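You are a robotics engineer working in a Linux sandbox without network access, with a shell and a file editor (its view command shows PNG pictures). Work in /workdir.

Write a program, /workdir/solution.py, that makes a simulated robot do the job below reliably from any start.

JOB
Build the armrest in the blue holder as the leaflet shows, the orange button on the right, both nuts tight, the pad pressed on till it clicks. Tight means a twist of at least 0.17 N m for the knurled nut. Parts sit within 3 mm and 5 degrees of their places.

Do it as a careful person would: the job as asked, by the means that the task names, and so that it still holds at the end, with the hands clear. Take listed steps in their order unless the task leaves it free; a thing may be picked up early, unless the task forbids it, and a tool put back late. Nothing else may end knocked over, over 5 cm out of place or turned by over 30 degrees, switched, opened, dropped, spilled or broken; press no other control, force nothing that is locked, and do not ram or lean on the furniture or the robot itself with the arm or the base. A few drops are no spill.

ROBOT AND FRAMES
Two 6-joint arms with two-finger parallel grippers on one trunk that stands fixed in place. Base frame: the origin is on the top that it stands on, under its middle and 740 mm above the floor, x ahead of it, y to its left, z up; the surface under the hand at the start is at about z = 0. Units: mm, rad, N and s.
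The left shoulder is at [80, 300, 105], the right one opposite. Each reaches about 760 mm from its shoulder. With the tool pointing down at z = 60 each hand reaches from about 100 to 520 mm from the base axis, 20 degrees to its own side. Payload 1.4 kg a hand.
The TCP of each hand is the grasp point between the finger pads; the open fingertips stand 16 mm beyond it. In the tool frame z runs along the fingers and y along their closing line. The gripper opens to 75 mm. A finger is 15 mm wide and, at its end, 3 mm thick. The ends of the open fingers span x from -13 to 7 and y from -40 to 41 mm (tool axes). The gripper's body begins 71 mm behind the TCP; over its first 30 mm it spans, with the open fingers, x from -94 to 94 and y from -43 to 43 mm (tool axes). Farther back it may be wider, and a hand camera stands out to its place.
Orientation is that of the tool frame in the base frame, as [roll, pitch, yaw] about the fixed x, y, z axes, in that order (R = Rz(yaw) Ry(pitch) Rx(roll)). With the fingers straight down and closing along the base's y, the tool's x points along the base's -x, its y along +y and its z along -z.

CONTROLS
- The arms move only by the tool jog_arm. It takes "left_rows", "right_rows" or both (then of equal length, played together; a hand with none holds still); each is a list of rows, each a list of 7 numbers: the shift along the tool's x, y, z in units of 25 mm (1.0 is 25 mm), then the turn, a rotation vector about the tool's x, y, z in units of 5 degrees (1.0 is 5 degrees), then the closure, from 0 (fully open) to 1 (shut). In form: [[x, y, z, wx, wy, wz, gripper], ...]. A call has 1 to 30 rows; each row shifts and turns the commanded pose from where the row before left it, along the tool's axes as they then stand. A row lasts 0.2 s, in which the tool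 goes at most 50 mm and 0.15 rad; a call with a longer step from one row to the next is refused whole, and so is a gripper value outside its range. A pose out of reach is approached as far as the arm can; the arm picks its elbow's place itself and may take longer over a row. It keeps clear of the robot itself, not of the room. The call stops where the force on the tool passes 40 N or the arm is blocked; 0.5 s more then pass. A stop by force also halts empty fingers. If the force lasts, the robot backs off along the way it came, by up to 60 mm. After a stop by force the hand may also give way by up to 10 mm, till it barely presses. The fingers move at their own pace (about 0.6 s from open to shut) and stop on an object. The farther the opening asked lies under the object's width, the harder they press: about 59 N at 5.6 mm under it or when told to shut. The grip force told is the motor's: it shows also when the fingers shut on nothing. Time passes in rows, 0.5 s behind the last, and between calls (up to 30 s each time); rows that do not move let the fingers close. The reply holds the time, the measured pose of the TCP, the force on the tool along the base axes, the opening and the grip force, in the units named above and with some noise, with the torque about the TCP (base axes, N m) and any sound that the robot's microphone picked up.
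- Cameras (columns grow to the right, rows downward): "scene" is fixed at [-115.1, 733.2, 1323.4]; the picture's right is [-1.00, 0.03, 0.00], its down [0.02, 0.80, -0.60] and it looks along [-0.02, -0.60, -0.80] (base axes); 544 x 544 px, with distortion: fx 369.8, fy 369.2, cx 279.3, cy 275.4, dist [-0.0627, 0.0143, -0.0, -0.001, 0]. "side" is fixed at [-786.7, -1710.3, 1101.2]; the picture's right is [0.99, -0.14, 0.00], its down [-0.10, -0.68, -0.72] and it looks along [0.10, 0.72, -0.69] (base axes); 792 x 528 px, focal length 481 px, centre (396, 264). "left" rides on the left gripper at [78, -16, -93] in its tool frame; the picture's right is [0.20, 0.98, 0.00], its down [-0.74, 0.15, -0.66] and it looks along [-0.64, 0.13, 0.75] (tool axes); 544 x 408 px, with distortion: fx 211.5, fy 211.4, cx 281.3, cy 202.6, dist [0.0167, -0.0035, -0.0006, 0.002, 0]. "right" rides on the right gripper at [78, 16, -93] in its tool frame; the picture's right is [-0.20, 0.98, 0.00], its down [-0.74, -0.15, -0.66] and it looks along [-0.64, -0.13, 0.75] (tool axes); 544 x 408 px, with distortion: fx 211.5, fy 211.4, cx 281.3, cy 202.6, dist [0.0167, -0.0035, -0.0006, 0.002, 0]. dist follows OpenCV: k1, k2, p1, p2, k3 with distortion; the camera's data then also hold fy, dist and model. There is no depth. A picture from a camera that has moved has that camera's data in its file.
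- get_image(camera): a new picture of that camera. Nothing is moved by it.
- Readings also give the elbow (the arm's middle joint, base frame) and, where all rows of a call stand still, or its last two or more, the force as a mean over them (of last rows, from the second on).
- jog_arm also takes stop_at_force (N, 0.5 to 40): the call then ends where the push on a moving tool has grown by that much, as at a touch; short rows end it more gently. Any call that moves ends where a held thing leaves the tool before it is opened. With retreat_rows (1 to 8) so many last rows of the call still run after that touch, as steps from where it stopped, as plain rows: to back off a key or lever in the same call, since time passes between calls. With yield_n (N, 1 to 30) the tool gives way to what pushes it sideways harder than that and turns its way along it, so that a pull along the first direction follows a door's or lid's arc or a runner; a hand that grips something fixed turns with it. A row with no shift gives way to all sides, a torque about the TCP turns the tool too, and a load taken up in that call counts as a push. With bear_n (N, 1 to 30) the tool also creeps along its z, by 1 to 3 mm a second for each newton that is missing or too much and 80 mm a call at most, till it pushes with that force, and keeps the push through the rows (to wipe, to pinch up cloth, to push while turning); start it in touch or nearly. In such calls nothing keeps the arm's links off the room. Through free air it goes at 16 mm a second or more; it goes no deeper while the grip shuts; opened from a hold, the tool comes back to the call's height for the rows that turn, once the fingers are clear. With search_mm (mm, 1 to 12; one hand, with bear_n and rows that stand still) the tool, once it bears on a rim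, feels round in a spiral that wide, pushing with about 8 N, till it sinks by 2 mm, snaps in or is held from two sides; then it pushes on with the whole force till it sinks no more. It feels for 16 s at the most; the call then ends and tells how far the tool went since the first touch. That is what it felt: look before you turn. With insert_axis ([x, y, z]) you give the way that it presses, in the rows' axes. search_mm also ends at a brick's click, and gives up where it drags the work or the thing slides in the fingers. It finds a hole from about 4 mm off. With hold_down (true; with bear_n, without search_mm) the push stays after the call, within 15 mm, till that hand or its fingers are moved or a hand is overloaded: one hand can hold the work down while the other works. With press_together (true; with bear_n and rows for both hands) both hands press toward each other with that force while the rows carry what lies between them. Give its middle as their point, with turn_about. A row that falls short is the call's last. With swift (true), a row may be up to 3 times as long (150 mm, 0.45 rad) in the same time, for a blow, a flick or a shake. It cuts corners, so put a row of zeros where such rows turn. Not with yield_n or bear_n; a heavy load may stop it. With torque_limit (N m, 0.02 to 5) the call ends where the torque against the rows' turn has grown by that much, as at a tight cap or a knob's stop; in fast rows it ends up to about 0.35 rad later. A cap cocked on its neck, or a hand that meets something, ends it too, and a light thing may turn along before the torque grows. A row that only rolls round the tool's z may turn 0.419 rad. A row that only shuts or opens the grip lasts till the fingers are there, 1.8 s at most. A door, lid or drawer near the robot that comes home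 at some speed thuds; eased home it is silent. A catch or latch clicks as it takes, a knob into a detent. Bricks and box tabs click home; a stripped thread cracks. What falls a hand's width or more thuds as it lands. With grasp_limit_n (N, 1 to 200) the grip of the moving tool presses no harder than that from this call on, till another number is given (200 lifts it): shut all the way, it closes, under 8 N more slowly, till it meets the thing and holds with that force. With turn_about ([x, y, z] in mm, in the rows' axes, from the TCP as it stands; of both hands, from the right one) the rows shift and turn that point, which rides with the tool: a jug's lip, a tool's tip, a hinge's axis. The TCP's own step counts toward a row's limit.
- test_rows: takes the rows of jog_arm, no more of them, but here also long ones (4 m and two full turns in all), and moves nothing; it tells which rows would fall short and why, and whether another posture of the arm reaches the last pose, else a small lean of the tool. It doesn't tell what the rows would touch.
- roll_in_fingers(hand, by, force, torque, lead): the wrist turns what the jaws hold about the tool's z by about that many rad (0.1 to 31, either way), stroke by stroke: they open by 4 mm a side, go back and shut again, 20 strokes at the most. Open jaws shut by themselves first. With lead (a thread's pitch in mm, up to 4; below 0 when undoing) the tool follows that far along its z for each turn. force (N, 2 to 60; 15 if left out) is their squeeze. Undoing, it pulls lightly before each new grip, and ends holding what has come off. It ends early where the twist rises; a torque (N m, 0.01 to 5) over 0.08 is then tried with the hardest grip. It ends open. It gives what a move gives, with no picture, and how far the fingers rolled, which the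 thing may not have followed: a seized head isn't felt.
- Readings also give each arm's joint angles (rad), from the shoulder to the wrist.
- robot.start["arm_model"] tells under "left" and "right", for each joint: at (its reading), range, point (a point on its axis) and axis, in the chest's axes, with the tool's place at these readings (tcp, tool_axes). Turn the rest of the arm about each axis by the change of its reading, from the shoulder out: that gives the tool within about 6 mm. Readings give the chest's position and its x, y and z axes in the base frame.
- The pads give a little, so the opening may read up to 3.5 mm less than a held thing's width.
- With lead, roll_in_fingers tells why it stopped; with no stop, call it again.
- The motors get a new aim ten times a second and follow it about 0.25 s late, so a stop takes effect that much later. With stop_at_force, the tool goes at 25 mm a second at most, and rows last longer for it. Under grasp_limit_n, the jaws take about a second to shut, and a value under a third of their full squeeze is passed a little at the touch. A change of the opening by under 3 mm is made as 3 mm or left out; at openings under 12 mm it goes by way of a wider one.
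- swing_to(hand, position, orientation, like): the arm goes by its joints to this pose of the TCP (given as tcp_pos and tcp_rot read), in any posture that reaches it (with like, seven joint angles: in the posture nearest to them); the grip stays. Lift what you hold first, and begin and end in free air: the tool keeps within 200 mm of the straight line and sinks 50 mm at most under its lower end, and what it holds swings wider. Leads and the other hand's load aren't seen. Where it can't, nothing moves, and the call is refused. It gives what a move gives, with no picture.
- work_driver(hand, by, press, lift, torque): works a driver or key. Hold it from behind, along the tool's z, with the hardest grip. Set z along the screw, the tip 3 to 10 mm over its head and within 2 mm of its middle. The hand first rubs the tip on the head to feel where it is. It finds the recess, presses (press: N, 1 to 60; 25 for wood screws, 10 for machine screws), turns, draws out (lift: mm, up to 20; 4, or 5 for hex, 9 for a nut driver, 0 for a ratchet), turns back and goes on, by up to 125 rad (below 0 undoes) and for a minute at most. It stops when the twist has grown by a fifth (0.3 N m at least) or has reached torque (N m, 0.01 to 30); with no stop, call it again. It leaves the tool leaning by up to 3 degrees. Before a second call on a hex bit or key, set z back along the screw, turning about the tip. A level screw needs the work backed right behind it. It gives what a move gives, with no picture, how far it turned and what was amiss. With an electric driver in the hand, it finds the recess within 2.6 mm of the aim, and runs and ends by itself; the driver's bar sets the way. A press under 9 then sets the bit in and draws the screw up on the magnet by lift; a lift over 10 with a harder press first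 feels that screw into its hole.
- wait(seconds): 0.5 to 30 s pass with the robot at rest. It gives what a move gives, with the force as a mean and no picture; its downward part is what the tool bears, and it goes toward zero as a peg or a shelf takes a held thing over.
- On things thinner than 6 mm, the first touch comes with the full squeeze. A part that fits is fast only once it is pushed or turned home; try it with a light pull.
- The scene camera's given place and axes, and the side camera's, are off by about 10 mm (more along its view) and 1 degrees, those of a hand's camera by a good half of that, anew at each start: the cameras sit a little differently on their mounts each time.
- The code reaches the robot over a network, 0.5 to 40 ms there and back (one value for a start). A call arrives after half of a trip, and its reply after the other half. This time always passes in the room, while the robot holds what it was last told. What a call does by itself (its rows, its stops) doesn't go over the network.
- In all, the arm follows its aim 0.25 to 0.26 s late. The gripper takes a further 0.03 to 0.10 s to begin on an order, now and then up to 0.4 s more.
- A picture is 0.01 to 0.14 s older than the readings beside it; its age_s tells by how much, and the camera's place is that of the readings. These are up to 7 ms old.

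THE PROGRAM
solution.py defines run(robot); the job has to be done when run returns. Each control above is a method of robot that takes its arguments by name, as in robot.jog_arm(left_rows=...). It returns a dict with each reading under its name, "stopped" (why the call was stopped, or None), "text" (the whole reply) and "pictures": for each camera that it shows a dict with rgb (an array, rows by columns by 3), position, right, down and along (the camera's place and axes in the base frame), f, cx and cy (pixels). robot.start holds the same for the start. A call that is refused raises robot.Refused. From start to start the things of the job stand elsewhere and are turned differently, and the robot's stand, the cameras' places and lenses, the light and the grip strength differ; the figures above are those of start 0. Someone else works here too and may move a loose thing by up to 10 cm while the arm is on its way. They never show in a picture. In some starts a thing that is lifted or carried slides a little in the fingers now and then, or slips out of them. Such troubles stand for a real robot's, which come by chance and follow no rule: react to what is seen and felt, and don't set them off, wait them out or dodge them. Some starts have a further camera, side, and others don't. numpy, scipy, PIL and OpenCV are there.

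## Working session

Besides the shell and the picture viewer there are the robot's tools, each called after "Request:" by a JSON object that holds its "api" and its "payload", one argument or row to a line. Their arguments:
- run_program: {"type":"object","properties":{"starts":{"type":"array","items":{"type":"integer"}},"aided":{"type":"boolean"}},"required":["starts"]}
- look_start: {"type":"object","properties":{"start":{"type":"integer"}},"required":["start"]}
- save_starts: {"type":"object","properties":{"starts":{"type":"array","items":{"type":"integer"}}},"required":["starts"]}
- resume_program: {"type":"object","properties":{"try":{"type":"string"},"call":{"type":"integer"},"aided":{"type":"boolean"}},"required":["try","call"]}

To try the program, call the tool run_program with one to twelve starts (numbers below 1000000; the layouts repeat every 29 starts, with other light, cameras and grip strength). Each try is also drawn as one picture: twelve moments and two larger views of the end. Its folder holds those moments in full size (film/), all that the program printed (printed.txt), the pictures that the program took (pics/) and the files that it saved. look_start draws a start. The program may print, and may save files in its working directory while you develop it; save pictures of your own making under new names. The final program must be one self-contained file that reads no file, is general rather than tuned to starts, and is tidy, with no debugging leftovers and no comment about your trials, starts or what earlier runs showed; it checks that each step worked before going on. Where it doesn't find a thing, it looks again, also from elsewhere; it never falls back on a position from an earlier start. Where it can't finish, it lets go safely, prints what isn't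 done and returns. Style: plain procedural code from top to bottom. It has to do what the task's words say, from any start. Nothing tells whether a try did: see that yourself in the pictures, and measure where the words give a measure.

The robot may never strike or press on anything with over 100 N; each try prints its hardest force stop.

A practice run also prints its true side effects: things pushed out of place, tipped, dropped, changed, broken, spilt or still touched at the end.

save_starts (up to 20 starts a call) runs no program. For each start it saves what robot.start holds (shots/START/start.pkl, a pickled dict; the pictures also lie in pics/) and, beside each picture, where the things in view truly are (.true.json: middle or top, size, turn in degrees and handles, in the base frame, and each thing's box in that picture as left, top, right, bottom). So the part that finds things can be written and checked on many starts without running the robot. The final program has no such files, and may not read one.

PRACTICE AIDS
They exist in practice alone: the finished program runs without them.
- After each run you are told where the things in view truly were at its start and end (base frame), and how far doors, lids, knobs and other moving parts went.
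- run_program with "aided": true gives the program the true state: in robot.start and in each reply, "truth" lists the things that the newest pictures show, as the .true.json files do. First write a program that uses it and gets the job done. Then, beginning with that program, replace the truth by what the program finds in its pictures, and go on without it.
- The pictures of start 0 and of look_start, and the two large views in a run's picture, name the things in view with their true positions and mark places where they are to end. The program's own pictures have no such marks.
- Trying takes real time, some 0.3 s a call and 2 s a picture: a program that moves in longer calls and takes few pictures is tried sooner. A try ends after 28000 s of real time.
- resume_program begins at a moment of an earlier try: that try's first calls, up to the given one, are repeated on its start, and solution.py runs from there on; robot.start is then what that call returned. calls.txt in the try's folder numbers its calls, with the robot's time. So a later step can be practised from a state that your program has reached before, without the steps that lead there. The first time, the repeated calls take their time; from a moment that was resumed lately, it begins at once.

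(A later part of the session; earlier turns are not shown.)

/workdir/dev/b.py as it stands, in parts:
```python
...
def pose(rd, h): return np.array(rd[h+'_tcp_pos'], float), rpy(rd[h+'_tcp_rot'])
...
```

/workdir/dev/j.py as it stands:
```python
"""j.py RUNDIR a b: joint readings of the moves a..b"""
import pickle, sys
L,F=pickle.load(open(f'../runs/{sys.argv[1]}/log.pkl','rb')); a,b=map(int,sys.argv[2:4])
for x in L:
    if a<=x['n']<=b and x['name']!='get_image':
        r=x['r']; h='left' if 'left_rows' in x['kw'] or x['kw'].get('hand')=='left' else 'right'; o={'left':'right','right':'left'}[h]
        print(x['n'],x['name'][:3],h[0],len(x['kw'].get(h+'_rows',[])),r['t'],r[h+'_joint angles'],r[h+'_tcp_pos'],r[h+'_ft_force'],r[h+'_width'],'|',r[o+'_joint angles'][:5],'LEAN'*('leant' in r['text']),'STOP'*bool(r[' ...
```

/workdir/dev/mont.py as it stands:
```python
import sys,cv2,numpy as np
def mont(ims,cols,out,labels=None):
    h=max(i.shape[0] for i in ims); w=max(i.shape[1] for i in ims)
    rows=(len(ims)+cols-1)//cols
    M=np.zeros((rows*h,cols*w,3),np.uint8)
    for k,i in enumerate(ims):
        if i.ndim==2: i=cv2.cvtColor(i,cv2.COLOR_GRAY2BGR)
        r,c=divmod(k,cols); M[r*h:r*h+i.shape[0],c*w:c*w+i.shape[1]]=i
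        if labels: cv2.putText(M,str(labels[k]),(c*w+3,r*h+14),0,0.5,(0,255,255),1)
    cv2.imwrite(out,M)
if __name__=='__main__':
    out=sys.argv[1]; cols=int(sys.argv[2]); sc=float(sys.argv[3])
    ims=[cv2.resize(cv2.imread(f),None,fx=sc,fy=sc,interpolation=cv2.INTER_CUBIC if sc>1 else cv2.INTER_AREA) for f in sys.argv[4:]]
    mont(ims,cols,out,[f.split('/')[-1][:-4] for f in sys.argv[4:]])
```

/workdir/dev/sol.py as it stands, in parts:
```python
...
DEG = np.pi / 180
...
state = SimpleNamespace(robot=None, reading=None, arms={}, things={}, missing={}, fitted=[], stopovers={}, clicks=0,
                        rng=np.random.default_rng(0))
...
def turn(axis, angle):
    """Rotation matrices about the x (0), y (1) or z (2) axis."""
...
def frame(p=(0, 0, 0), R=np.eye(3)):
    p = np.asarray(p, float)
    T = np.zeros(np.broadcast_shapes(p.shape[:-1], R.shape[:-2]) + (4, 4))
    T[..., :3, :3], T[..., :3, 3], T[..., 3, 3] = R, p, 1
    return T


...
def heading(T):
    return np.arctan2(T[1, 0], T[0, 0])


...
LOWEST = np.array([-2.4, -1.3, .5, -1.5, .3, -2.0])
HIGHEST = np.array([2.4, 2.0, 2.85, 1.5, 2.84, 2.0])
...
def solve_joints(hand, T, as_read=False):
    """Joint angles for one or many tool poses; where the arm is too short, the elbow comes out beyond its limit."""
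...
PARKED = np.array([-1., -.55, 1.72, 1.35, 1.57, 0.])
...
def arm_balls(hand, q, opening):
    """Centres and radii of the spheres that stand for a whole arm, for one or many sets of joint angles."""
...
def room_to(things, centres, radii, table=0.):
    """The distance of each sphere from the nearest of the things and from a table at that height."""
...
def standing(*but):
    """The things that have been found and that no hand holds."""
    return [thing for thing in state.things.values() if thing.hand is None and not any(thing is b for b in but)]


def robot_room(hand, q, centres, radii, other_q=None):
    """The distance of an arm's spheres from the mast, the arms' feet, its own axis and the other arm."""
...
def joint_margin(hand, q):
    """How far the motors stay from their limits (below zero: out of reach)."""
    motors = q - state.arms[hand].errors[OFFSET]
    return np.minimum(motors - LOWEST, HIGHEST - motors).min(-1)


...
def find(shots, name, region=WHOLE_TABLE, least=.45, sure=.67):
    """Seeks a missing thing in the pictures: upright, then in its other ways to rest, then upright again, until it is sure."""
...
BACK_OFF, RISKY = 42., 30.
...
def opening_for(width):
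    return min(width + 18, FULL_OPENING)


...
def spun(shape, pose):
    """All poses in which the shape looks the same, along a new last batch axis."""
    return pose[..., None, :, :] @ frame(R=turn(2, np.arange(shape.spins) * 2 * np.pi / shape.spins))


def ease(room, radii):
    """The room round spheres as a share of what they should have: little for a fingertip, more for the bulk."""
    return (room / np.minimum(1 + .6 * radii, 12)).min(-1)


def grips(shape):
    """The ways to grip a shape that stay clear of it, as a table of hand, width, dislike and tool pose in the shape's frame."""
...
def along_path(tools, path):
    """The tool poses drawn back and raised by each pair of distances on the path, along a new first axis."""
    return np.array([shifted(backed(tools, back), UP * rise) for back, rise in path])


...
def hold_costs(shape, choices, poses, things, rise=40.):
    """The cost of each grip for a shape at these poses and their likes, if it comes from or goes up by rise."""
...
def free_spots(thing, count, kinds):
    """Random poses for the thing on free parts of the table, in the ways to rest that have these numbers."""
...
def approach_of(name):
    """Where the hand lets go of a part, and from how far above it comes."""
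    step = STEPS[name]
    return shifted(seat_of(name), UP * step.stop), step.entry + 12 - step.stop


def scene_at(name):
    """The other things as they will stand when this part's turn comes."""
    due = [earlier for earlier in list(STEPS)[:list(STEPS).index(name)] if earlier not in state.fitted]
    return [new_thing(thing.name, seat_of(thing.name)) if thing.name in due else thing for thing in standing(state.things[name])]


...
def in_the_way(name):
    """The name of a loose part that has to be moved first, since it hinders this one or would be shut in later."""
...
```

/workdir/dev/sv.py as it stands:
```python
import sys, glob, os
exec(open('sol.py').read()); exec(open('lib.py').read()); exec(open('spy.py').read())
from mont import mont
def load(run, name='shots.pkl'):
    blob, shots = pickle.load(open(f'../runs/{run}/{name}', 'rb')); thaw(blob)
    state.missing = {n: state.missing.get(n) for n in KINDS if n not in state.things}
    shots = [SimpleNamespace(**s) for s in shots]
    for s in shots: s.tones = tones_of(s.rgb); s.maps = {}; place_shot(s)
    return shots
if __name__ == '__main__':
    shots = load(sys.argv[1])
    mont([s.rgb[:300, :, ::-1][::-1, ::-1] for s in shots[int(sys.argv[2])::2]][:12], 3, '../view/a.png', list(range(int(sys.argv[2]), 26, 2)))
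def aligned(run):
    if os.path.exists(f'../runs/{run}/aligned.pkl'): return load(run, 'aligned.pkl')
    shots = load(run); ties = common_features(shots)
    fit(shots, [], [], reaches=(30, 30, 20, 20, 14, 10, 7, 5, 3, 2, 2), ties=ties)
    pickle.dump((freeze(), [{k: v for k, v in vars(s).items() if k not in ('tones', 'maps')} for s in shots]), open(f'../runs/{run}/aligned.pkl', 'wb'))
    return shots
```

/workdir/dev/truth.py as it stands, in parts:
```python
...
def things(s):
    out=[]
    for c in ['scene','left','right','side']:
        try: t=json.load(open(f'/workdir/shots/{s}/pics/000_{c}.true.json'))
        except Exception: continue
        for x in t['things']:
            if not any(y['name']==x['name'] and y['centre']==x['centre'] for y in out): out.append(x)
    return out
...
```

```bash
cd /workdir; cut -c1-220 runs/045_start163/log.txt | head -24; echo; grep -a -n -A40 "checkpoint button call" runs/045_start167/log.txt | cut -c1-220; ls runs/045_start163 runs/045_start167
```

```text
lea 0.56; hol 0.80; pad 0.94; col 0.81 t86; cov 0.88; boa 0.83; sta 0.74; bra 0.84; but 0.81; sle 0.80; fir 0.88; sec 0.86; spr 0.69; MISSING []
== checkpoint survey call 77 t 173.2 cpu 89
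  inspect bracket left 3 [150.04  10.89  82.75] 0 False 0.8
  button     98  | [ 260 -290   19] y-20 t0 c0.54 s0.86 m0.47 | [ 260 -290   19] y161 t0 c0.49 s0.86 m0.42 | [ 260 -291   19] y-63 t162 c0.52 s0.31 m0.13
  inspect button right 3 [ 260.41 -290.24   18.62] 0 False 0.86
Trying again: no grip on the button leads to its seat.
  inspect bracket left 3 [149.73  11.1   83.13] 0 False 0.83
  button     132  | [ 260 -290   18] y10 t0 c0.52 s0.88 m0.46 | [ 260 -290   18] y-84 t0 c0.47 s0.88 m0.42 | [ 257 -295   23] y145 t76L c0.41 s0.33 m0.12
  inspect button right 3 [ 259.62 -290.17   18.46] 0 False 0.88
Trying again: no grip on the button leads to its seat.
  inspect bracket left 3 [149.7   11.3   82.84] 0 False 0.8
  button     165  | [ 260 -290   18] y39 t0 c0.54 s0.89 m0.48 | [ 260 -290   18] y165 t0 c0.47 s0.89 m0.42 | [ 258 -291   19] y-128 t162 c0.43 s0.32 m0.12
  inspect button right 3 [ 260.35 -290.26   18.4 ] 0 False 0.89
Trying again: no grip on the button leads to its seat.
  inspect bracket left 3 [149.8   11.62  82.52] 0 False 0.81
  button     198  | [ 261 -291   19] y-172 t0 c0.52 s0.86 m0.44 | [ 261 -291   19] y124 t0 c0.50 s0.86 m0.43 | [ 258 -289   18] y-156 t162 c0.47 s0.28 m0.11
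  inspect button right 3 [ 260.53 -290.53   18.57] 0 False 0.86
Trying again: no grip on the button leads to its seat.
  inspect bracket left 3 [149.68  12.01  83.06] 0 False 0.84
  button     235  | [ 261 -291   18] y123 t0 c0.52 s0.86 m0.45 | [ 261 -291   18] y168 t0 c0.52 s0.85 m0.44 | [ 259 -289   28] y171 t160L c0.49 s0.32 m0.13
  inspect button right 3 [ 260.68 -290.72   18.43] 0 False 0.86
Trying again: no grip on the button leads to its seat.
  inspect bracket left 3 [149.84  12.02  82.87] 0 False 0.85
  button     271  | [ 260 -290   19] y122 t0 c0.50 s0.88 m0.44 | [ 260 -291   19] y-146 t0 c0.48 s0.88 m0.42 | [ 260 -291   18] y85 t162 c0.49 s0.37 m0.16

80:== checkpoint button call 277 t 494.1 cpu 140
81-  spring     143  | [ 309 -209   14] y131 t0 c0.67 s0.66 m0.45 | [ 309 -209   14] y-139 t0 c0.67 s0.66 m0.44 | [ 310 -210   13] y-169 t90 c0.66 s0.46 m0.26
82-  inspect spring right 3 [ 309.28 -209.45   13.77] 0 False 0.66
83-move spring right 3.3 10.8 None [-0.71  0.   -0.71]
84-  pick spring [ 0.42 42.02] [ 0.65 -0.24  0.08  0.    0.   -0.01] 286
85-  pick spring [ 0.39 60.91] [ 0.8  -0.25  0.15  0.01 -0.01 -0.01] 288
86-  width 9.6 [-0.36  0.04 -0.28  0.    0.   -0.  ]
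87-  in hand 0.76 [-0.85 -0.14 -0.76 -0.06 -0.24  0.06] 292
88-== checkpoint spring_held call 292 t 531.6 cpu 146
89-  in hand 0.82 [ 0.09  0.09 -0.19  0.09 -0.77 -0.09] 295
90-  guide spring [ -0.2  -0.1 -18.5  -0.1   0.3   0.3] [[0.84, 0.53], [0.9, 0.74]] 299
91-  guide spring [-1.7 -1.  -8.2  0.3 -0.6  0.6] [[0.32, 0.41], [0.9, 0.82]] 302
92-  guide spring [ -1.8   0.2 -11.1   0.1  -0.2   0. ] [[0.44, 0.22], [0.89, 0.78]] 305
93-  guide spring [ -2.1  -0.7 -10.7   0.5  -0.5  -1.3] [[0.37, 0.33], [0.9, 0.78]] 308
94-  guide spring [ -1.9  -0.  -12.3   0.2  -0.4  -1.4] [[0.37, 0.37], [0.91, 0.79]] 311
95-  guide spring [ -1.8   0.6 -11.1   0.4  -0.8  -1.5] [[0.38, 0.28], [0.88, 0.75]] 314
96-  guide spring [ -1.7   0.3 -11.8   0.5  -1.6  -2.3] [[0.38, 0.26], [0.89, 0.78]] 317
97-  guide spring [ 1.9 -0.4 -1.2  0.4 -0.6 -1.6] [[0.33, 0.17], [0.9, 0.77]] 320
98-  seated spring [-1.68  1.05 -2.84] [ 0.31 88.85]
99-  seated spring [-0.41 -0.6   1.29] [  0.22 278.75]
100-  pin [np.float32(0.2667771), np.float32(0.31573218)]
101-  seated spring [-0.91 -0.71 -0.75] [  0.27 173.87]
102-  pin [np.float32(0.32245892), np.float32(0.3214441)]
103-  spring     187  | [335  63  18] y34 t0 c0.35 s0.33 m0.11 | [338  61   6] y72 t1L c0.38 s0.81 m0.09 | [335  64  18] y66 t90 c0.35 s0.29 m0.09
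104-  spring     219  | [336 -62  18] y87 t0 c0.37 s0.28 m0.10 | [336 -61  18] y-79 t0 c0.35 s0.28 m0.10 | [336 -63  17] y-45 t90 c0.34 s0.21 m0.06
105-  spring     239  | [ 204 -602    5] y5 t90 c0.30 s0.19 m0.05 | [ 177 -602    5] y92 t90 c0.35 s0.14 m0.04 | [ 176 -605    6] y25 t0 c0.34 s0.12 m0.04
106-  spring     261  | [372 638  15] y-180 t91L c0.26 s0.11 m0.02 | [377 635   5] y3 t90 c0.25 s0.10 m0.02 | [ 180 -604    5] y-80 t90 c0.33 s0.05 m0.01
107-Traceback (most recent call last):
108-  File "solution.py", line 2364, in run
109-    fit_part(step)
110-    ~~~~~~~~^^^^^^
111-  File "solution.py", line 2158, in fit_part
112-    seek(name)
113-    ~~~~^^^^^^
114-  File "solution.py", line 1568, in seek
115-    raise Trouble(f"the {name} is nowhere to be seen")
116-<run_path>.Trouble: the spring is nowhere to be seen
runs/045_start163:
calls.txt
ck_survey.pkl
film
film.png
find_108_but.pkl
find_124_but.pkl
find_139_but.pkl
find_155_but.pkl
find_170_but.pkl
find_186_but.pkl
find_203_but.pkl
find_219_but.pkl
find_235_but.pkl
find_250_but.pkl
find_267_but.pkl
find_282_but.pkl
find_297_but.pkl
find_93_but.pkl
lags.pkl
log.pkl
log.txt
pics
printed.txt
shots.pkl
solution.py

runs/045_start167:
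calls.txt
ck_bracket.pkl
ck_bracket_held.pkl
ck_button.pkl
ck_button_held.pkl
ck_column.pkl
ck_column_held.pkl
ck_sleeve.pkl
ck_sleeve_held.pkl
ck_spring_held.pkl
ck_survey.pkl
film
film.png
find_249_but.pkl
find_284_spr.pkl
find_361_spr.pkl
find_397_spr.pkl
find_439_spr.pkl
find_493_spr.pkl
lags.pkl
log.pkl
log.txt
pics
printed.txt
shots.pkl
solution.py
```

View /workdir/runs/045_start163/film.png

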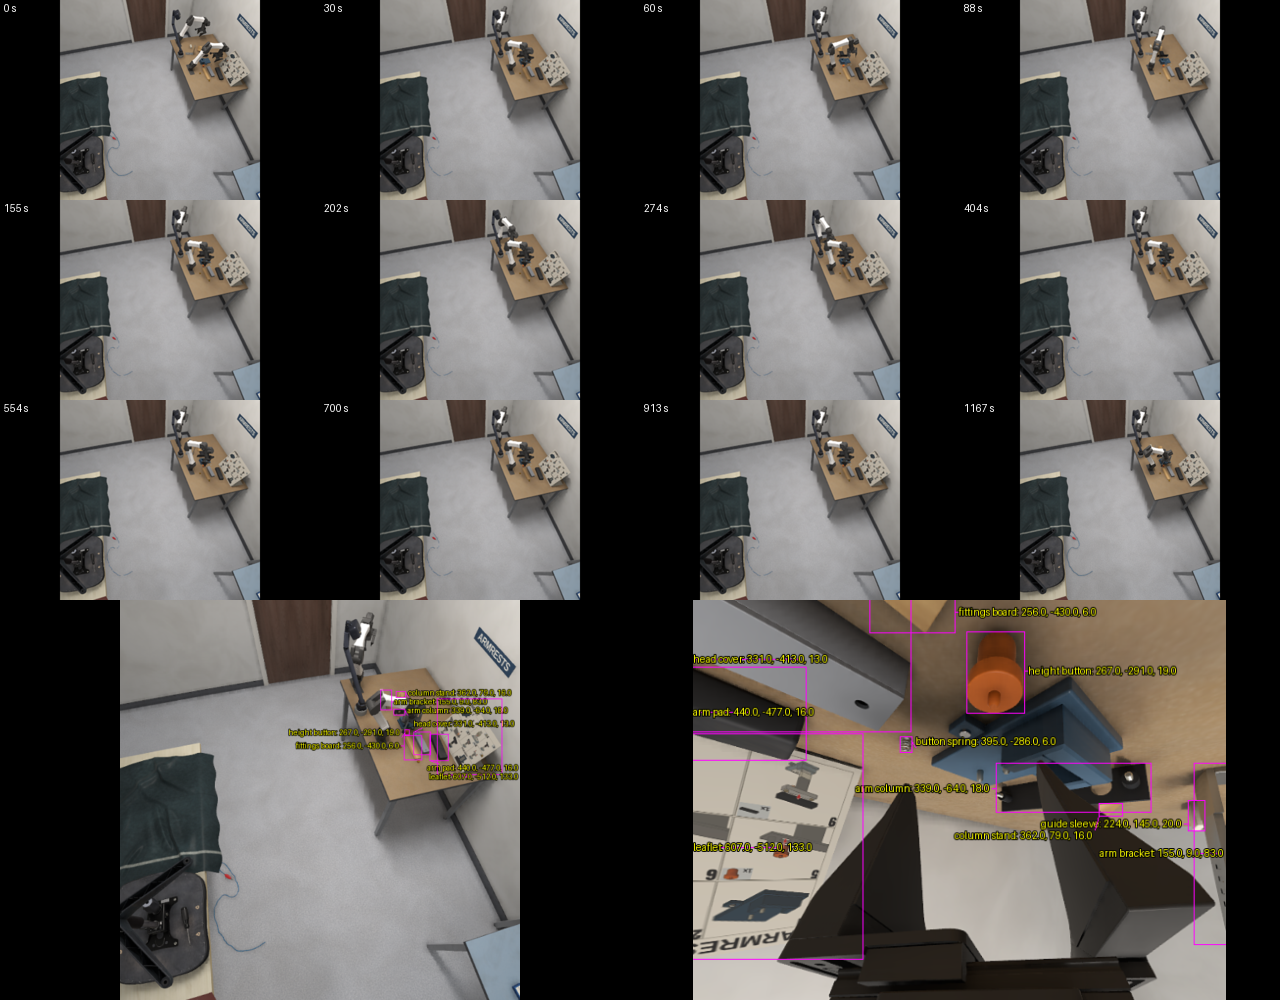

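```bash
cd /workdir/dev; cat > t.py <<'E'
from sv import *
shots = load('045_start163','find_93_but.pkl')
find(shots,'button',((230,290),(-320,-260)))
print(in_the_way('bracket'))
thing=state.things['button']; shape=thing.shape; choices=grips(shape)
goal,rise=approach_of('button'); later=scene_at('button'); now=standing(thing)
print(goal[:3,3], rise, state.things['holder'].pose[:3,3])
a=hold_costs(shape,choices,thing.pose,now).min(0); b=hold_costs(shape,choices,goal,later,rise).min(0); c=hold_costs(shape,choices,thing.pose,later).min(0)
for ch,x,y,z in zip(choices,a,b,c): print(ch['hand'], ch['hold'][2,:3].round(2), round(x,1), round(y,1), round(z,1))
always = now + [o for o in later if not any(o is p for p in now)]
sp=free_spots(thing,100,[0]); print(len(sp), sp[:,:2,3].round()[:30].tolist())
hc=hold_costs(shape,choices,sp,always).min(1)
print(np.round(hc.min(0),1))
E
export OPENBLAS_NUM_THREADS=1; python t.py
```

```text
  button     1  | [ 260 -290   19] y-17 t0 c0.53 s0.85 m0.46
button
[ 270.65 -246.11  184.9 ] 28 [ 270.25 -199.25    0.17]
left [0. 0. 1.] inf inf inf
left [-0.09  0.    1.  ] inf inf inf
left [-0.17  0.    0.98] inf inf inf
left [-0.26  0.    0.97] inf inf inf
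left [-0.34  0.    0.94] inf inf inf
left [-0.42  0.    0.91] inf inf inf
left [-0.5   0.    0.87] inf inf inf
left [-0.57  0.    0.82] inf inf inf
left [-0.64  0.    0.77] inf inf inf
left [-0.71  0.    0.71] inf inf inf
left [-0.77  0.    0.64] inf inf inf
left [-0.82  0.    0.57] inf inf inf
left [-0.87  0.    0.5 ] inf inf inf
left [-0.91  0.    0.42] inf inf inf
left [-0.94  0.    0.34] inf inf inf
left [-0.97  0.    0.26] inf inf inf
left [-0.98  0.    0.17] inf inf inf
left [-1.    0.    0.09] inf inf inf
left [-1.  0.  0.] inf inf inf
left [-1.    0.   -0.09] inf 1.8 inf
left [-0.98  0.   -0.17] inf 1.6 inf
left [-0.97  0.   -0.26] inf 1.6 inf
left [-0.94  0.   -0.34] inf 1.2 inf
left [-0.91  0.   -0.42] inf 1.2 inf
left [-0.87  0.   -0.5 ] inf 1.2 inf
left [-0.82  0.   -0.57] inf 1.4 inf
left [-0.77  0.   -0.64] 1.5 inf inf
left [-0.71  0.   -0.71] 1.2 inf inf
left [-0.64  0.   -0.77] inf inf inf
left [-0.57  0.   -0.82] inf inf inf
left [-0.5   0.   -0.87] inf inf inf
left [-0.42  0.   -0.91] inf inf inf
left [-0.34  0.   -0.94] inf inf inf
left [-0.26  0.   -0.97] inf inf inf
left [-0.17  0.   -0.98] inf inf inf
left [-0.09  0.   -1.  ] inf inf inf
left [-0.  0. -1.] inf inf inf
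left [ 0.09  0.   -1.  ] inf inf inf
left [ 0.17  0.   -0.98] inf inf inf
left [ 0.26  0.   -0.97] inf inf inf
left [ 0.34  0.   -0.94] inf inf inf
left [ 0.42  0.   -0.91] inf inf inf
left [ 0.5   0.   -0.87] inf inf inf
left [ 0.57  0.   -0.82] inf inf inf
left [ 0.64  0.   -0.77] inf inf inf
left [ 0.71  0.   -0.71] inf inf inf
left [ 0.77  0.   -0.64] inf inf inf
left [ 0.82  0.   -0.57] inf inf inf
left [ 0.87  0.   -0.5 ] inf inf inf
left [ 0.91  0.   -0.42] inf inf inf
left [ 0.94  0.   -0.34] inf inf inf
left [ 0.97  0.   -0.26] inf inf inf
left [ 0.98  0.   -0.17] inf inf inf
left [ 1.    0.   -0.09] inf inf inf
left [ 1.  0. -0.] inf inf inf
left [1.   0.   0.09] inf inf inf
left [0.98 0.   0.17] inf inf inf
left [0.97 0.   0.26] inf inf inf
left [0.94 0.   0.34] inf inf inf
left [0.91 0.   0.42] inf inf inf
left [0.87 0.   0.5 ] inf inf inf
left [0.82 0.   0.57] inf inf inf
left [0.77 0.   0.64] inf inf inf
left [0.71 0.   0.71] inf inf inf
left [0.64 0.   0.77] inf inf inf
left [0.57 0.   0.82] inf inf inf
left [0.5  0.   0.87] inf inf inf
left [0.42 0.   0.91] inf inf inf
left [0.34 0.   0.94] inf inf inf
left [0.26 0.   0.97] inf inf inf
left [0.17 0.   0.98] inf inf inf
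left [0.09 0.   1.  ] inf inf inf
right [0. 0. 1.] inf inf inf
right [-0.09  0.    1.  ] inf inf inf
right [-0.17  0.    0.98] inf inf inf
right [-0.26  0.    0.97] inf inf inf
right [-0.34  0.    0.94] inf inf inf
right [-0.42  0.    0.91] inf inf inf
right [-0.5   0.    0.87] inf inf inf
right [-0.57  0.    0.82] inf inf inf
right [-0.64  0.    0.77] inf inf inf
right [-0.71  0.    0.71] inf inf inf
right [-0.77  0.    0.64] inf inf inf
right [-0.82  0.    0.57] inf inf inf
right [-0.87  0.    0.5 ] inf inf inf
right [-0.91  0.    0.42] inf inf inf
right [-0.94  0.    0.34] inf inf inf
right [-0.97  0.    0.26] inf inf inf
right [-0.98  0.    0.17] inf inf inf
right [-1.    0.    0.09] inf inf inf
right [-1.  0.  0.] inf inf inf
right [-1.    0.   -0.09] inf inf inf
right [-0.98  0.   -0.17] inf inf inf
right [-0.97  0.   -0.26] inf inf inf
right [-0.94  0.   -0.34] inf inf inf
right [-0.91  0.   -0.42] inf inf inf
right [-0.87  0.   -0.5 ] inf inf inf
right [-0.82  0.   -0.57] inf inf inf
right [-0.77  0.   -0.64] 1.7 inf inf
right [-0.71  0.   -0.71] 1.4 inf inf
right [-0.64  0.   -0.77] 1.2 inf inf
right [-0.57  0.   -0.82] 1.1 inf inf
right [-0.5   0.   -0.87] 1.1 inf inf
right [-0.42  0.   -0.91] 1.1 inf inf
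right [-0.34  0.   -0.94] 1.1 inf inf
right [-0.26  0.   -0.97] 1.1 inf inf
right [-0.17  0.   -0.98] 1.1 inf inf
right [-0.09  0.   -1.  ] 1.1 inf inf
right [-0.  0. -1.] 1.1 inf inf
right [ 0.09  0.   -1.  ] 1.1 inf inf
right [ 0.17  0.   -0.98] 1.1 inf inf
right [ 0.26  0.   -0.97] 1.1 inf inf
right [ 0.34  0.   -0.94] 1.1 inf inf
right [ 0.42  0.   -0.91] 1.1 inf inf
right [ 0.5   0.   -0.87] 1.1 inf inf
right [ 0.57  0.   -0.82] 1.1 inf inf
right [ 0.64  0.   -0.77] 1.6 inf inf
right [ 0.71  0.   -0.71] 33.7 inf 33.7
right [ 0.77  0.   -0.64] inf inf inf
right [ 0.82  0.   -0.57] inf inf inf
right [ 0.87  0.   -0.5 ] inf inf inf
right [ 0.91  0.   -0.42] inf inf inf
right [ 0.94  0.   -0.34] inf inf inf
right [ 0.97  0.   -0.26] inf inf inf
right [ 0.98  0.   -0.17] inf inf inf
right [ 1.    0.   -0.09] inf inf inf
right [ 1.  0. -0.] inf inf inf
right [1.   0.   0.09] inf inf inf
right [0.98 0.   0.17] inf inf inf
right [0.97 0.   0.26] inf inf inf
right [0.94 0.   0.34] inf inf inf
right [0.91 0.   0.42] inf inf inf
right [0.87 0.   0.5 ] inf inf inf
right [0.82 0.   0.57] inf inf inf
right [0.77 0.   0.64] inf inf inf
right [0.71 0.   0.71] inf inf inf
right [0.64 0.   0.77] inf inf inf
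right [0.57 0.   0.82] inf inf inf
right [0.5  0.   0.87] inf inf inf
right [0.42 0.   0.91] inf inf inf
right [0.34 0.   0.94] inf inf inf
right [0.26 0.   0.97] inf inf inf
right [0.17 0.   0.98] inf inf inf
right [0.09 0.   1.  ] inf inf inf
100 [[490.0, -114.0], [163.0, -123.0], [524.0, -198.0], [160.0, 72.0], [141.0, -173.0], [494.0, -147.0], [173.0, 301.0], [502.0, -247.0], [150.0, -246.0], [144.0, -197.0], [152.0, 230.0], [477.0, -68.0], [142.0, -256.0], [533.0, -270.0], [208.0, 224.0], [182.0, -286.0], [528.0, -94.0], [250.0, -16.0], [175.0, 262.0], [456.0, -26.0], [403.0, -334.0], [141.0, 188.0], [501.0, -241.0], [270.0, 136.0], [247.0, -7.0], [138.0, 289.0], [189.0, 282.0], [156.0, -113.0], [146.0, -199.0], [491.0, -147.0]]
[inf inf inf inf inf inf inf inf inf inf inf inf inf inf inf inf inf inf inf inf inf inf inf inf inf inf 1.5 1.2 1.2 1.1 1.1 1.1 1.1 1.1 1.1 1.1 1.1 1.1 1.1 1.1 1.1 1.1
 1.1 1.1 1.1 1.5 inf inf inf inf inf inf inf inf inf inf inf inf inf inf inf inf inf inf inf inf inf inf inf inf inf inf inf inf inf inf inf inf inf inf inf inf inf inf
 inf inf inf inf inf inf inf inf inf inf inf inf inf inf 1.5 1.2 1.2 1.1 1.1 1.1 1.1 1.1 1.1 1.1 1.1 1.1 1.1 1.1 1.1 1.1 1.1 1.2 1.4 1.9 inf inf inf inf inf inf inf inf
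 inf inf inf inf inf inf inf inf inf inf inf inf inf inf inf inf inf inf]
```

```bash
cd /workdir/dev; cat zoom.py; python j.py ../runs/045_start167 296 326 | cut -c1-200
```

```text
"""zoom.py RUN:START size n...: enlarged crops round the first fitted thing, with (n) or without (np) the overlay"""
import sys
A=sys.argv; sys.argv=['x']; __name__='m'; exec(open('replay.py').read())
d=rundir(A[1]); LOG,F=pickle.load(open(d+'/log.pkl','rb')); size=int(A[2]); ims=[]; lab=[]
for n in A[3:]:
    rec=[f for f in F if f['n']<=int(n.rstrip('p'))][-1]; shots,things=restore(d,rec)
    for t,p in zip(things,rec['after']): t.pose=p
    for h,x in rec['drift'].items(): shots[-1].stances[h].drift=x
    for s in shots:
        place_shot(s); ims.append(draw(s,[] if n[-1]=='p' else things,s=400/size,crop=(carry(pose_in(s,things[0]),things[0].shape.middle),size,size))); lab.append(f'{rec["n"]} {s.hand}')
mont(ims,4,'../view/a.png',lab)
296 jog r 5 541.3 [0.972, -0.215, 0.0, 1.677, 0.967, 1.868, 0.354] [271.1, -50.7, 242.2] [1.5, 4.1, 3.2] 9.6 | [-1.014, -0.559, 0.0, 1.709, 1.381]  
298 jog l 19 546.8 [0.454, 0.428, 0.0, 1.375, 1.047, 0.475, 0.546] [334.8, -10.3, 212.2] [-7.2, 1.3, -2.7] 72.3 | [0.972, -0.215, 0.0, 1.679, 0.967]  
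300 jog r 5 548.7 [0.976, -0.215, 0.0, 1.714, 0.944, 1.869, 0.363] [270.6, -50.1, 232.0] [2.0, 1.9, 2.3] 9.6 | [0.454, 0.428, 0.0, 1.375, 1.045]  
303 jog r 4 550.6 [0.977, -0.225, 0.0, 1.714, 0.944, 1.868, 0.346] [269.3, -51.2, 235.2] [1.1, 2.1, -1.2] 9.6 | [0.456, 0.428, 0.0, 1.374, 1.045]  
306 jog r 3 552.6 [0.977, -0.225, 0.0, 1.714, 0.944, 1.854, 0.325] [268.2, -50.8, 235.0] [0.8, 1.3, -0.1] 9.6 | [0.456, 0.428, 0.0, 1.374, 1.045]  
309 jog r 3 554.5 [0.977, -0.234, 0.0, 1.717, 0.944, 1.854, 0.326] [267.2, -51.5, 236.3] [1.6, 3.6, 3.5] 9.6 | [0.456, 0.429, 0.0, 1.372, 1.045]  
312 jog r 3 556.1 [0.977, -0.234, 0.0, 1.716, 0.951, 1.852, 0.325] [266.0, -52.6, 235.4] [2.1, 0.6, 0.2] 9.6 | [0.456, 0.429, 0.0, 1.372, 1.045]  
315 jog r 3 558.0 [0.977, -0.239, 0.0, 1.716, 0.955, 1.841, 0.316] [264.5, -52.9, 236.8] [1.7, 1.5, 0.3] 9.6 | [0.456, 0.429, 0.0, 1.372, 1.044]  
318 jog r 6 560.5 [1.004, -0.265, 0.0, 1.782, 0.908, 1.88, 0.34] [260.9, -52.4, 227.0] [3.6, 2.7, 4.1] 9.6 | [0.456, 0.429, 0.0, 1.37, 1.044]  
321 jog r 3 562.5 [1.004, -0.265, 0.0, 1.782, 0.908, 1.88, 0.34] [260.9, -52.4, 227.0] [2.7, 2.2, 1.5] 9.6 | [0.454, 0.429, 0.0, 1.37, 1.044]  
322 jog r 1 563.5 [1.005, -0.265, 0.0, 1.782, 0.908, 1.88, 0.339] [260.8, -52.3, 227.0] [1.8, 0.3, -0.3] 28.6 | [0.454, 0.429, 0.0, 1.368, 1.044]  
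323 jog r 6 565.2 [1.066, -0.314, 0.0, 1.682, 1.068, 1.913, 0.386] [234.8, -67.0, 257.9] [1.7, -1.3, -2.9] 28.6 | [0.454, 0.429, 0.0, 1.368, 1.044]  
326 jog l 19 569.9 [-1.009, -0.557, 0.0, 1.716, 1.377, 1.566, 0.094] [160.9, 451.3, 259.9] [1.9, 0.4, 4.1] 72.3 | [1.068, -0.314, 0.0, 1.681, 1.072]  
```

```bash
cd /workdir/dev; cat feas.py; cat > t.py <<'E'
from sv import *
shots = load('045_start163','find_93_but.pkl')
find(shots,'button',((230,290),(-320,-260)))
thing=state.things['button']; shape=thing.shape; choices=grips(shape)
goal,rise=approach_of('button'); later=scene_at('button'); now=standing(thing)
path=((0, 0), (BACK_OFF / 2, 0), (BACK_OFF, 0), (0, rise / 2), (0, rise))
print(LOWEST,HIGHEST)
for ch in choices:
    if not -.99<ch['hold'][2,2]<-.5 or ch['hold'][2,0]>0: continue
    h=str(ch['hand']); tools=spun(shape,goal)@ch['hold']
    q=solve_joints(h,along_path(tools,path)); m=joint_margin(h,q).min(0)
    c,r=arm_balls(h,q,opening_for(28)); room=ease(room_to(later,c,r),r).min(0); rr=robot_room(h,q,c,r,PARKED).min(0)
    print(h,ch['hold'][2,2].round(2),' '.join(f"[{heading(tools[i]@frame(R=turn(1,-np.pi/2)))/DEG:.0f} m{m[i]:.2f} r{room[i]:.2f} R{rr[i]:.0f}]" for i in np.argsort(-m)[:5]), q[:,m.argmax()][[0,4]].round(2).tolist())
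E
export OPENBLAS_NUM_THREADS=1; python t.py;  python zoom.py 45:167 70 299 302p 305p 317p 320p 320
```

```text
from sv import *
import resource
def load_state(run):
    for f in ('found.pkl','ck_survey.pkl'):
        p=f'../runs/{run}/{f}'
        if os.path.exists(p):
            b=open(p,'rb').read()
            thaw(b if f[0]=='c' else pickle.loads(b)[0]); break
    state.missing={}; state.fitted=[]; state.stopovers={}
    for a in state.arms.values(): a.q=PARKED
    state.table = ConvexHull(np.vstack([carry(t.pose, t.shape.corners) for t in standing(state.things["wall"]) + FOOT_PLATES])[:, :2]).equations
if __name__=='__main__':
  for run in sys.argv[1:]:
    load_state(run); out=[]; T0=time.process_time()
    for name,step in STEPS.items():
        txt=name[:3]+':'
        if name not in state.things: out.append(txt+'-'); continue
        for k in range(6):
            ob=in_the_way(name); n=ob or name; st=STEPS[n]
            try: m=plan_move(state.things[n],*approach_of(n),scene_at(n) if ob else [])
            except Trouble as e: txt+='NONE('+str(e)[:7]+')'; break
            txt+=(f'[{ob}]' if ob else '')+f"{m.hand[0]}{m.cost:.0f}"
            if m.goal is None: txt+=f"w{m.width:.0f}x{carry(m.hold,(0,0,6))[0]:.0f}l{np.degrees(np.arccos(-m.hold[2,2])):.0f}"; break
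            state.things[n].pose=m.goal; txt+='>'
        state.things[name].pose=seat_of(name); state.fitted.append(name)
        if 'nut' in name:
            try: p=plan_strokes(state.things[name]); txt+=f'/{p.hand[0]}{p.sweep/DEG:.0f}'
            except Trouble: txt+='/NONE'
        out.append(txt)
    print(int(run.split('start')[1])%29,state.things['holder'].pose[:2,3].round(),' '.join(out),f'{time.process_time()-T0:.0f}s',resource.getrusage(resource.RUSAGE_SELF).ru_maxrss//1024,flush=True)
  button     1  | [ 260 -290   19] y-17 t0 c0.53 s0.85 m0.46
[-2.4 -1.3  0.5 -1.5  0.3 -2. ] [2.4  2.   2.85 1.5  2.84 2.  ]
left -0.57 [-75 m0.24 r1.06 R80] [-60 m0.22 r1.92 R53] [-90 m0.03 r-1.08 R106] [-45 m-0.09 r1.92 R24] [-30 m-0.26 r0.03 R-13] [[1.17, 0.59, 0.96, 0.64, 1.45, -0.07], [1.17, 0.65, 0.74, 0.8, 1.45, -0.07]]
left -0.64 [-90 m-0.26 r-0.31 R102] [-75 m-0.26 r1.06 R79] [-60 m-0.26 r1.94 R54] [-45 m-0.26 r1.35 R28] [-30 m-0.26 r-2.43 R-0] [[1.12, 0.87, 0.38, 1.07, 1.22, -0.3], [1.12, 0.9, 0.24, 1.19, 1.22, -0.3]]
left -0.71 [-90 m-0.26 r-1.95 R97] [-75 m-0.26 r-0.77 R78] [-60 m-0.26 r-1.79 R57] [-45 m-0.26 r-1.76 R34] [-30 m-0.26 r-6.32 R10] [[1.13, 0.94, 0.24, 1.23, 1.26, -0.32], [1.13, 0.9, 0.24, 1.27, 1.26, -0.32]]
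left -0.77 [-90 m-0.26 r-3.20 R93] [-75 m-0.26 r-2.27 R76] [-60 m-0.26 r-2.22 R59] [-45 m-0.26 r-5.02 R40] [-30 m-0.26 r-5.28 R19] [[1.14, 0.94, 0.24, 1.31, 1.29, -0.33], [1.14, 0.9, 0.24, 1.35, 1.29, -0.33]]
left -0.82 [-90 m-0.26 r-6.49 R88] [-75 m-0.26 r-5.34 R74] [-60 m-0.26 r-6.18 R60] [-45 m-0.26 r-6.14 R46] [-30 m-0.26 r-2.09 R29] [[1.15, 0.95, 0.24, 1.39, 1.33, -0.34], [1.15, 0.91, 0.24, 1.43, 1.33, -0.34]]
left -0.87 [-90 m-0.26 r-6.93 R83] [-75 m-0.26 r-7.06 R72] [-60 m-0.26 r-5.93 R62] [-45 m-0.26 r-2.09 R51] [-30 m-0.26 r-1.89 R37] [[1.17, 0.95, 0.24, 1.47, 1.36, -0.35], [1.17, 0.92, 0.24, 1.5, 1.36, -0.35]]
left -0.91 [-90 m-0.26 r-3.79 R77] [-75 m-0.26 r-3.13 R70] [-60 m-0.26 r-1.92 R63] [-45 m-0.26 r-1.95 R55] [-30 m-0.26 r-1.95 R46] [[1.18, 0.96, 0.24, 1.54, 1.4, -0.36], [1.18, 0.93, 0.24, 1.57, 1.4, -0.36]]
left -0.94 [-91 m-0.26 r-1.84 R72] [-76 m-0.26 r-2.00 R68] [-61 m-0.26 r-1.85 R64] [-46 m-0.26 r-1.83 R60] [-30 m-0.26 r-1.78 R54] [[1.19, 0.98, 0.24, 1.61, 1.43, -0.36], [1.19, 0.94, 0.24, 1.64, 1.43, -0.36]]
left -0.97 [-91 m-0.26 r-1.76 R67] [-76 m-0.26 r-1.90 R66] [-61 m-0.26 r-1.89 R66] [-46 m-0.26 r-1.93 R64] [-31 m-0.26 r-1.61 R62] [[1.2, 0.99, 0.24, 1.67, 1.47, -0.36], [1.2, 0.96, 0.24, 1.71, 1.47, -0.36]]
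left -0.98 [-76 m-0.26 r-1.87 R65] [-61 m-0.26 r-1.87 R67] [-91 m-0.27 r-1.80 R63] [-46 m-0.28 r-1.80 R69] [-106 m-0.29 r-1.56 R61] [[1.2, 1.01, 0.24, 1.73, 1.54, -0.11], [1.2, 0.97, 0.24, 1.76, 1.54, -0.11]]
right -0.57 [15 m0.36 r-2.62 R-2] [-0 m0.36 r-2.65 R13] [30 m0.36 r-2.27 R15] [-15 m0.10 r-2.84 R48] [45 m0.09 r-1.64 R50] [[0.25, -0.87, 2.2, 0.87, 1.56, 0.0], [0.25, -0.82, 2.07, 0.94, 1.56, -0.0]]
right -0.64 [15 m0.40 r-2.69 R13] [-0 m0.31 r-2.66 R24] [30 m0.31 r-1.91 R26] [-15 m0.11 r-2.88 R53] [45 m0.10 r-1.45 R55] [[0.25, -0.79, 2.13, 0.94, 1.56, -0.0], [0.25, -0.73, 1.99, 1.03, 1.56, -0.0]]
right -0.71 [15 m0.32 r-2.77 R28] [-0 m0.26 r-2.64 R37] [30 m0.26 r-1.74 R38] [-15 m0.10 r-2.92 R61] [45 m0.09 r-0.73 R63] [[0.26, -0.7, 2.05, 1.02, 1.56, -0.0], [0.25, -0.65, 1.91, 1.11, 1.56, -0.0]]
right -0.77 [15 m0.24 r-2.79 R45] [-0 m0.20 r-2.62 R52] [30 m0.20 r-1.57 R53] [-15 m0.07 r-2.94 R70] [45 m0.07 r-0.18 R72] [[0.26, -0.62, 1.97, 1.1, 1.57, -0.0], [0.25, -0.56, 1.83, 1.19, 1.56, -0.0]]
right -0.82 [15 m0.17 r-2.56 R63] [-0 m0.13 r-2.60 R67] [30 m0.13 r-2.04 R68] [-15 m0.03 r-2.96 R81] [45 m0.03 r0.17 R82] [[0.26, -0.53, 1.9, 1.18, 1.57, -0.0], [0.25, -0.48, 1.75, 1.28, 1.56, -0.0]]
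right -0.87 [15 m0.09 r-2.58 R81] [-0 m0.06 r-2.55 R84] [30 m0.06 r-1.76 R85] [-15 m-0.01 r-2.96 R94] [45 m-0.01 r0.46 R95] [[0.26, -0.45, 1.82, 1.26, 1.57, -0.0], [0.26, -0.4, 1.67, 1.36, 1.57, -0.0]]
right -0.91 [15 m0.01 r-2.59 R99] [-0 m-0.01 r-2.49 R102] [30 m-0.01 r-1.78 R102] [-15 m-0.07 r-2.96 R108] [45 m-0.07 r0.87 R109] [[0.26, -0.36, 1.75, 1.34, 1.57, -0.0], [0.26, -0.31, 1.59, 1.44, 1.57, -0.0]]
right -0.94 [15 m-0.07 r-2.58 R119] [-0 m-0.08 r-2.44 R120] [30 m-0.09 r-1.18 R120] [-15 m-0.13 r-2.94 R124] [45 m-0.13 r1.15 R124] [[0.26, -0.28, 1.67, 1.41, 1.57, -0.0], [0.26, -0.23, 1.51, 1.52, 1.57, -0.0]]
right -0.97 [15 m-0.15 r-2.57 R133] [-0 m-0.16 r-2.47 R138] [30 m-0.16 r-0.54 R132] [-15 m-0.19 r-2.92 R140] [45 m-0.19 r1.38 R139] [[0.26, -0.2, 1.6, 1.49, 1.57, -0.0], [0.26, -0.15, 1.44, 1.6, 1.57, -0.0]]
right -0.98 [15 m-0.23 r-2.54 R145] [-0 m-0.24 r-2.49 R152] [30 m-0.24 r-0.27 R144] [-16 m-0.26 r-2.88 R156] [45 m-0.26 r1.60 R150] [[0.26, -0.12, 1.53, 1.57, 1.57, -0.0], [0.26, -0.07, 1.36, 1.68, 1.57, -0.0]]
```

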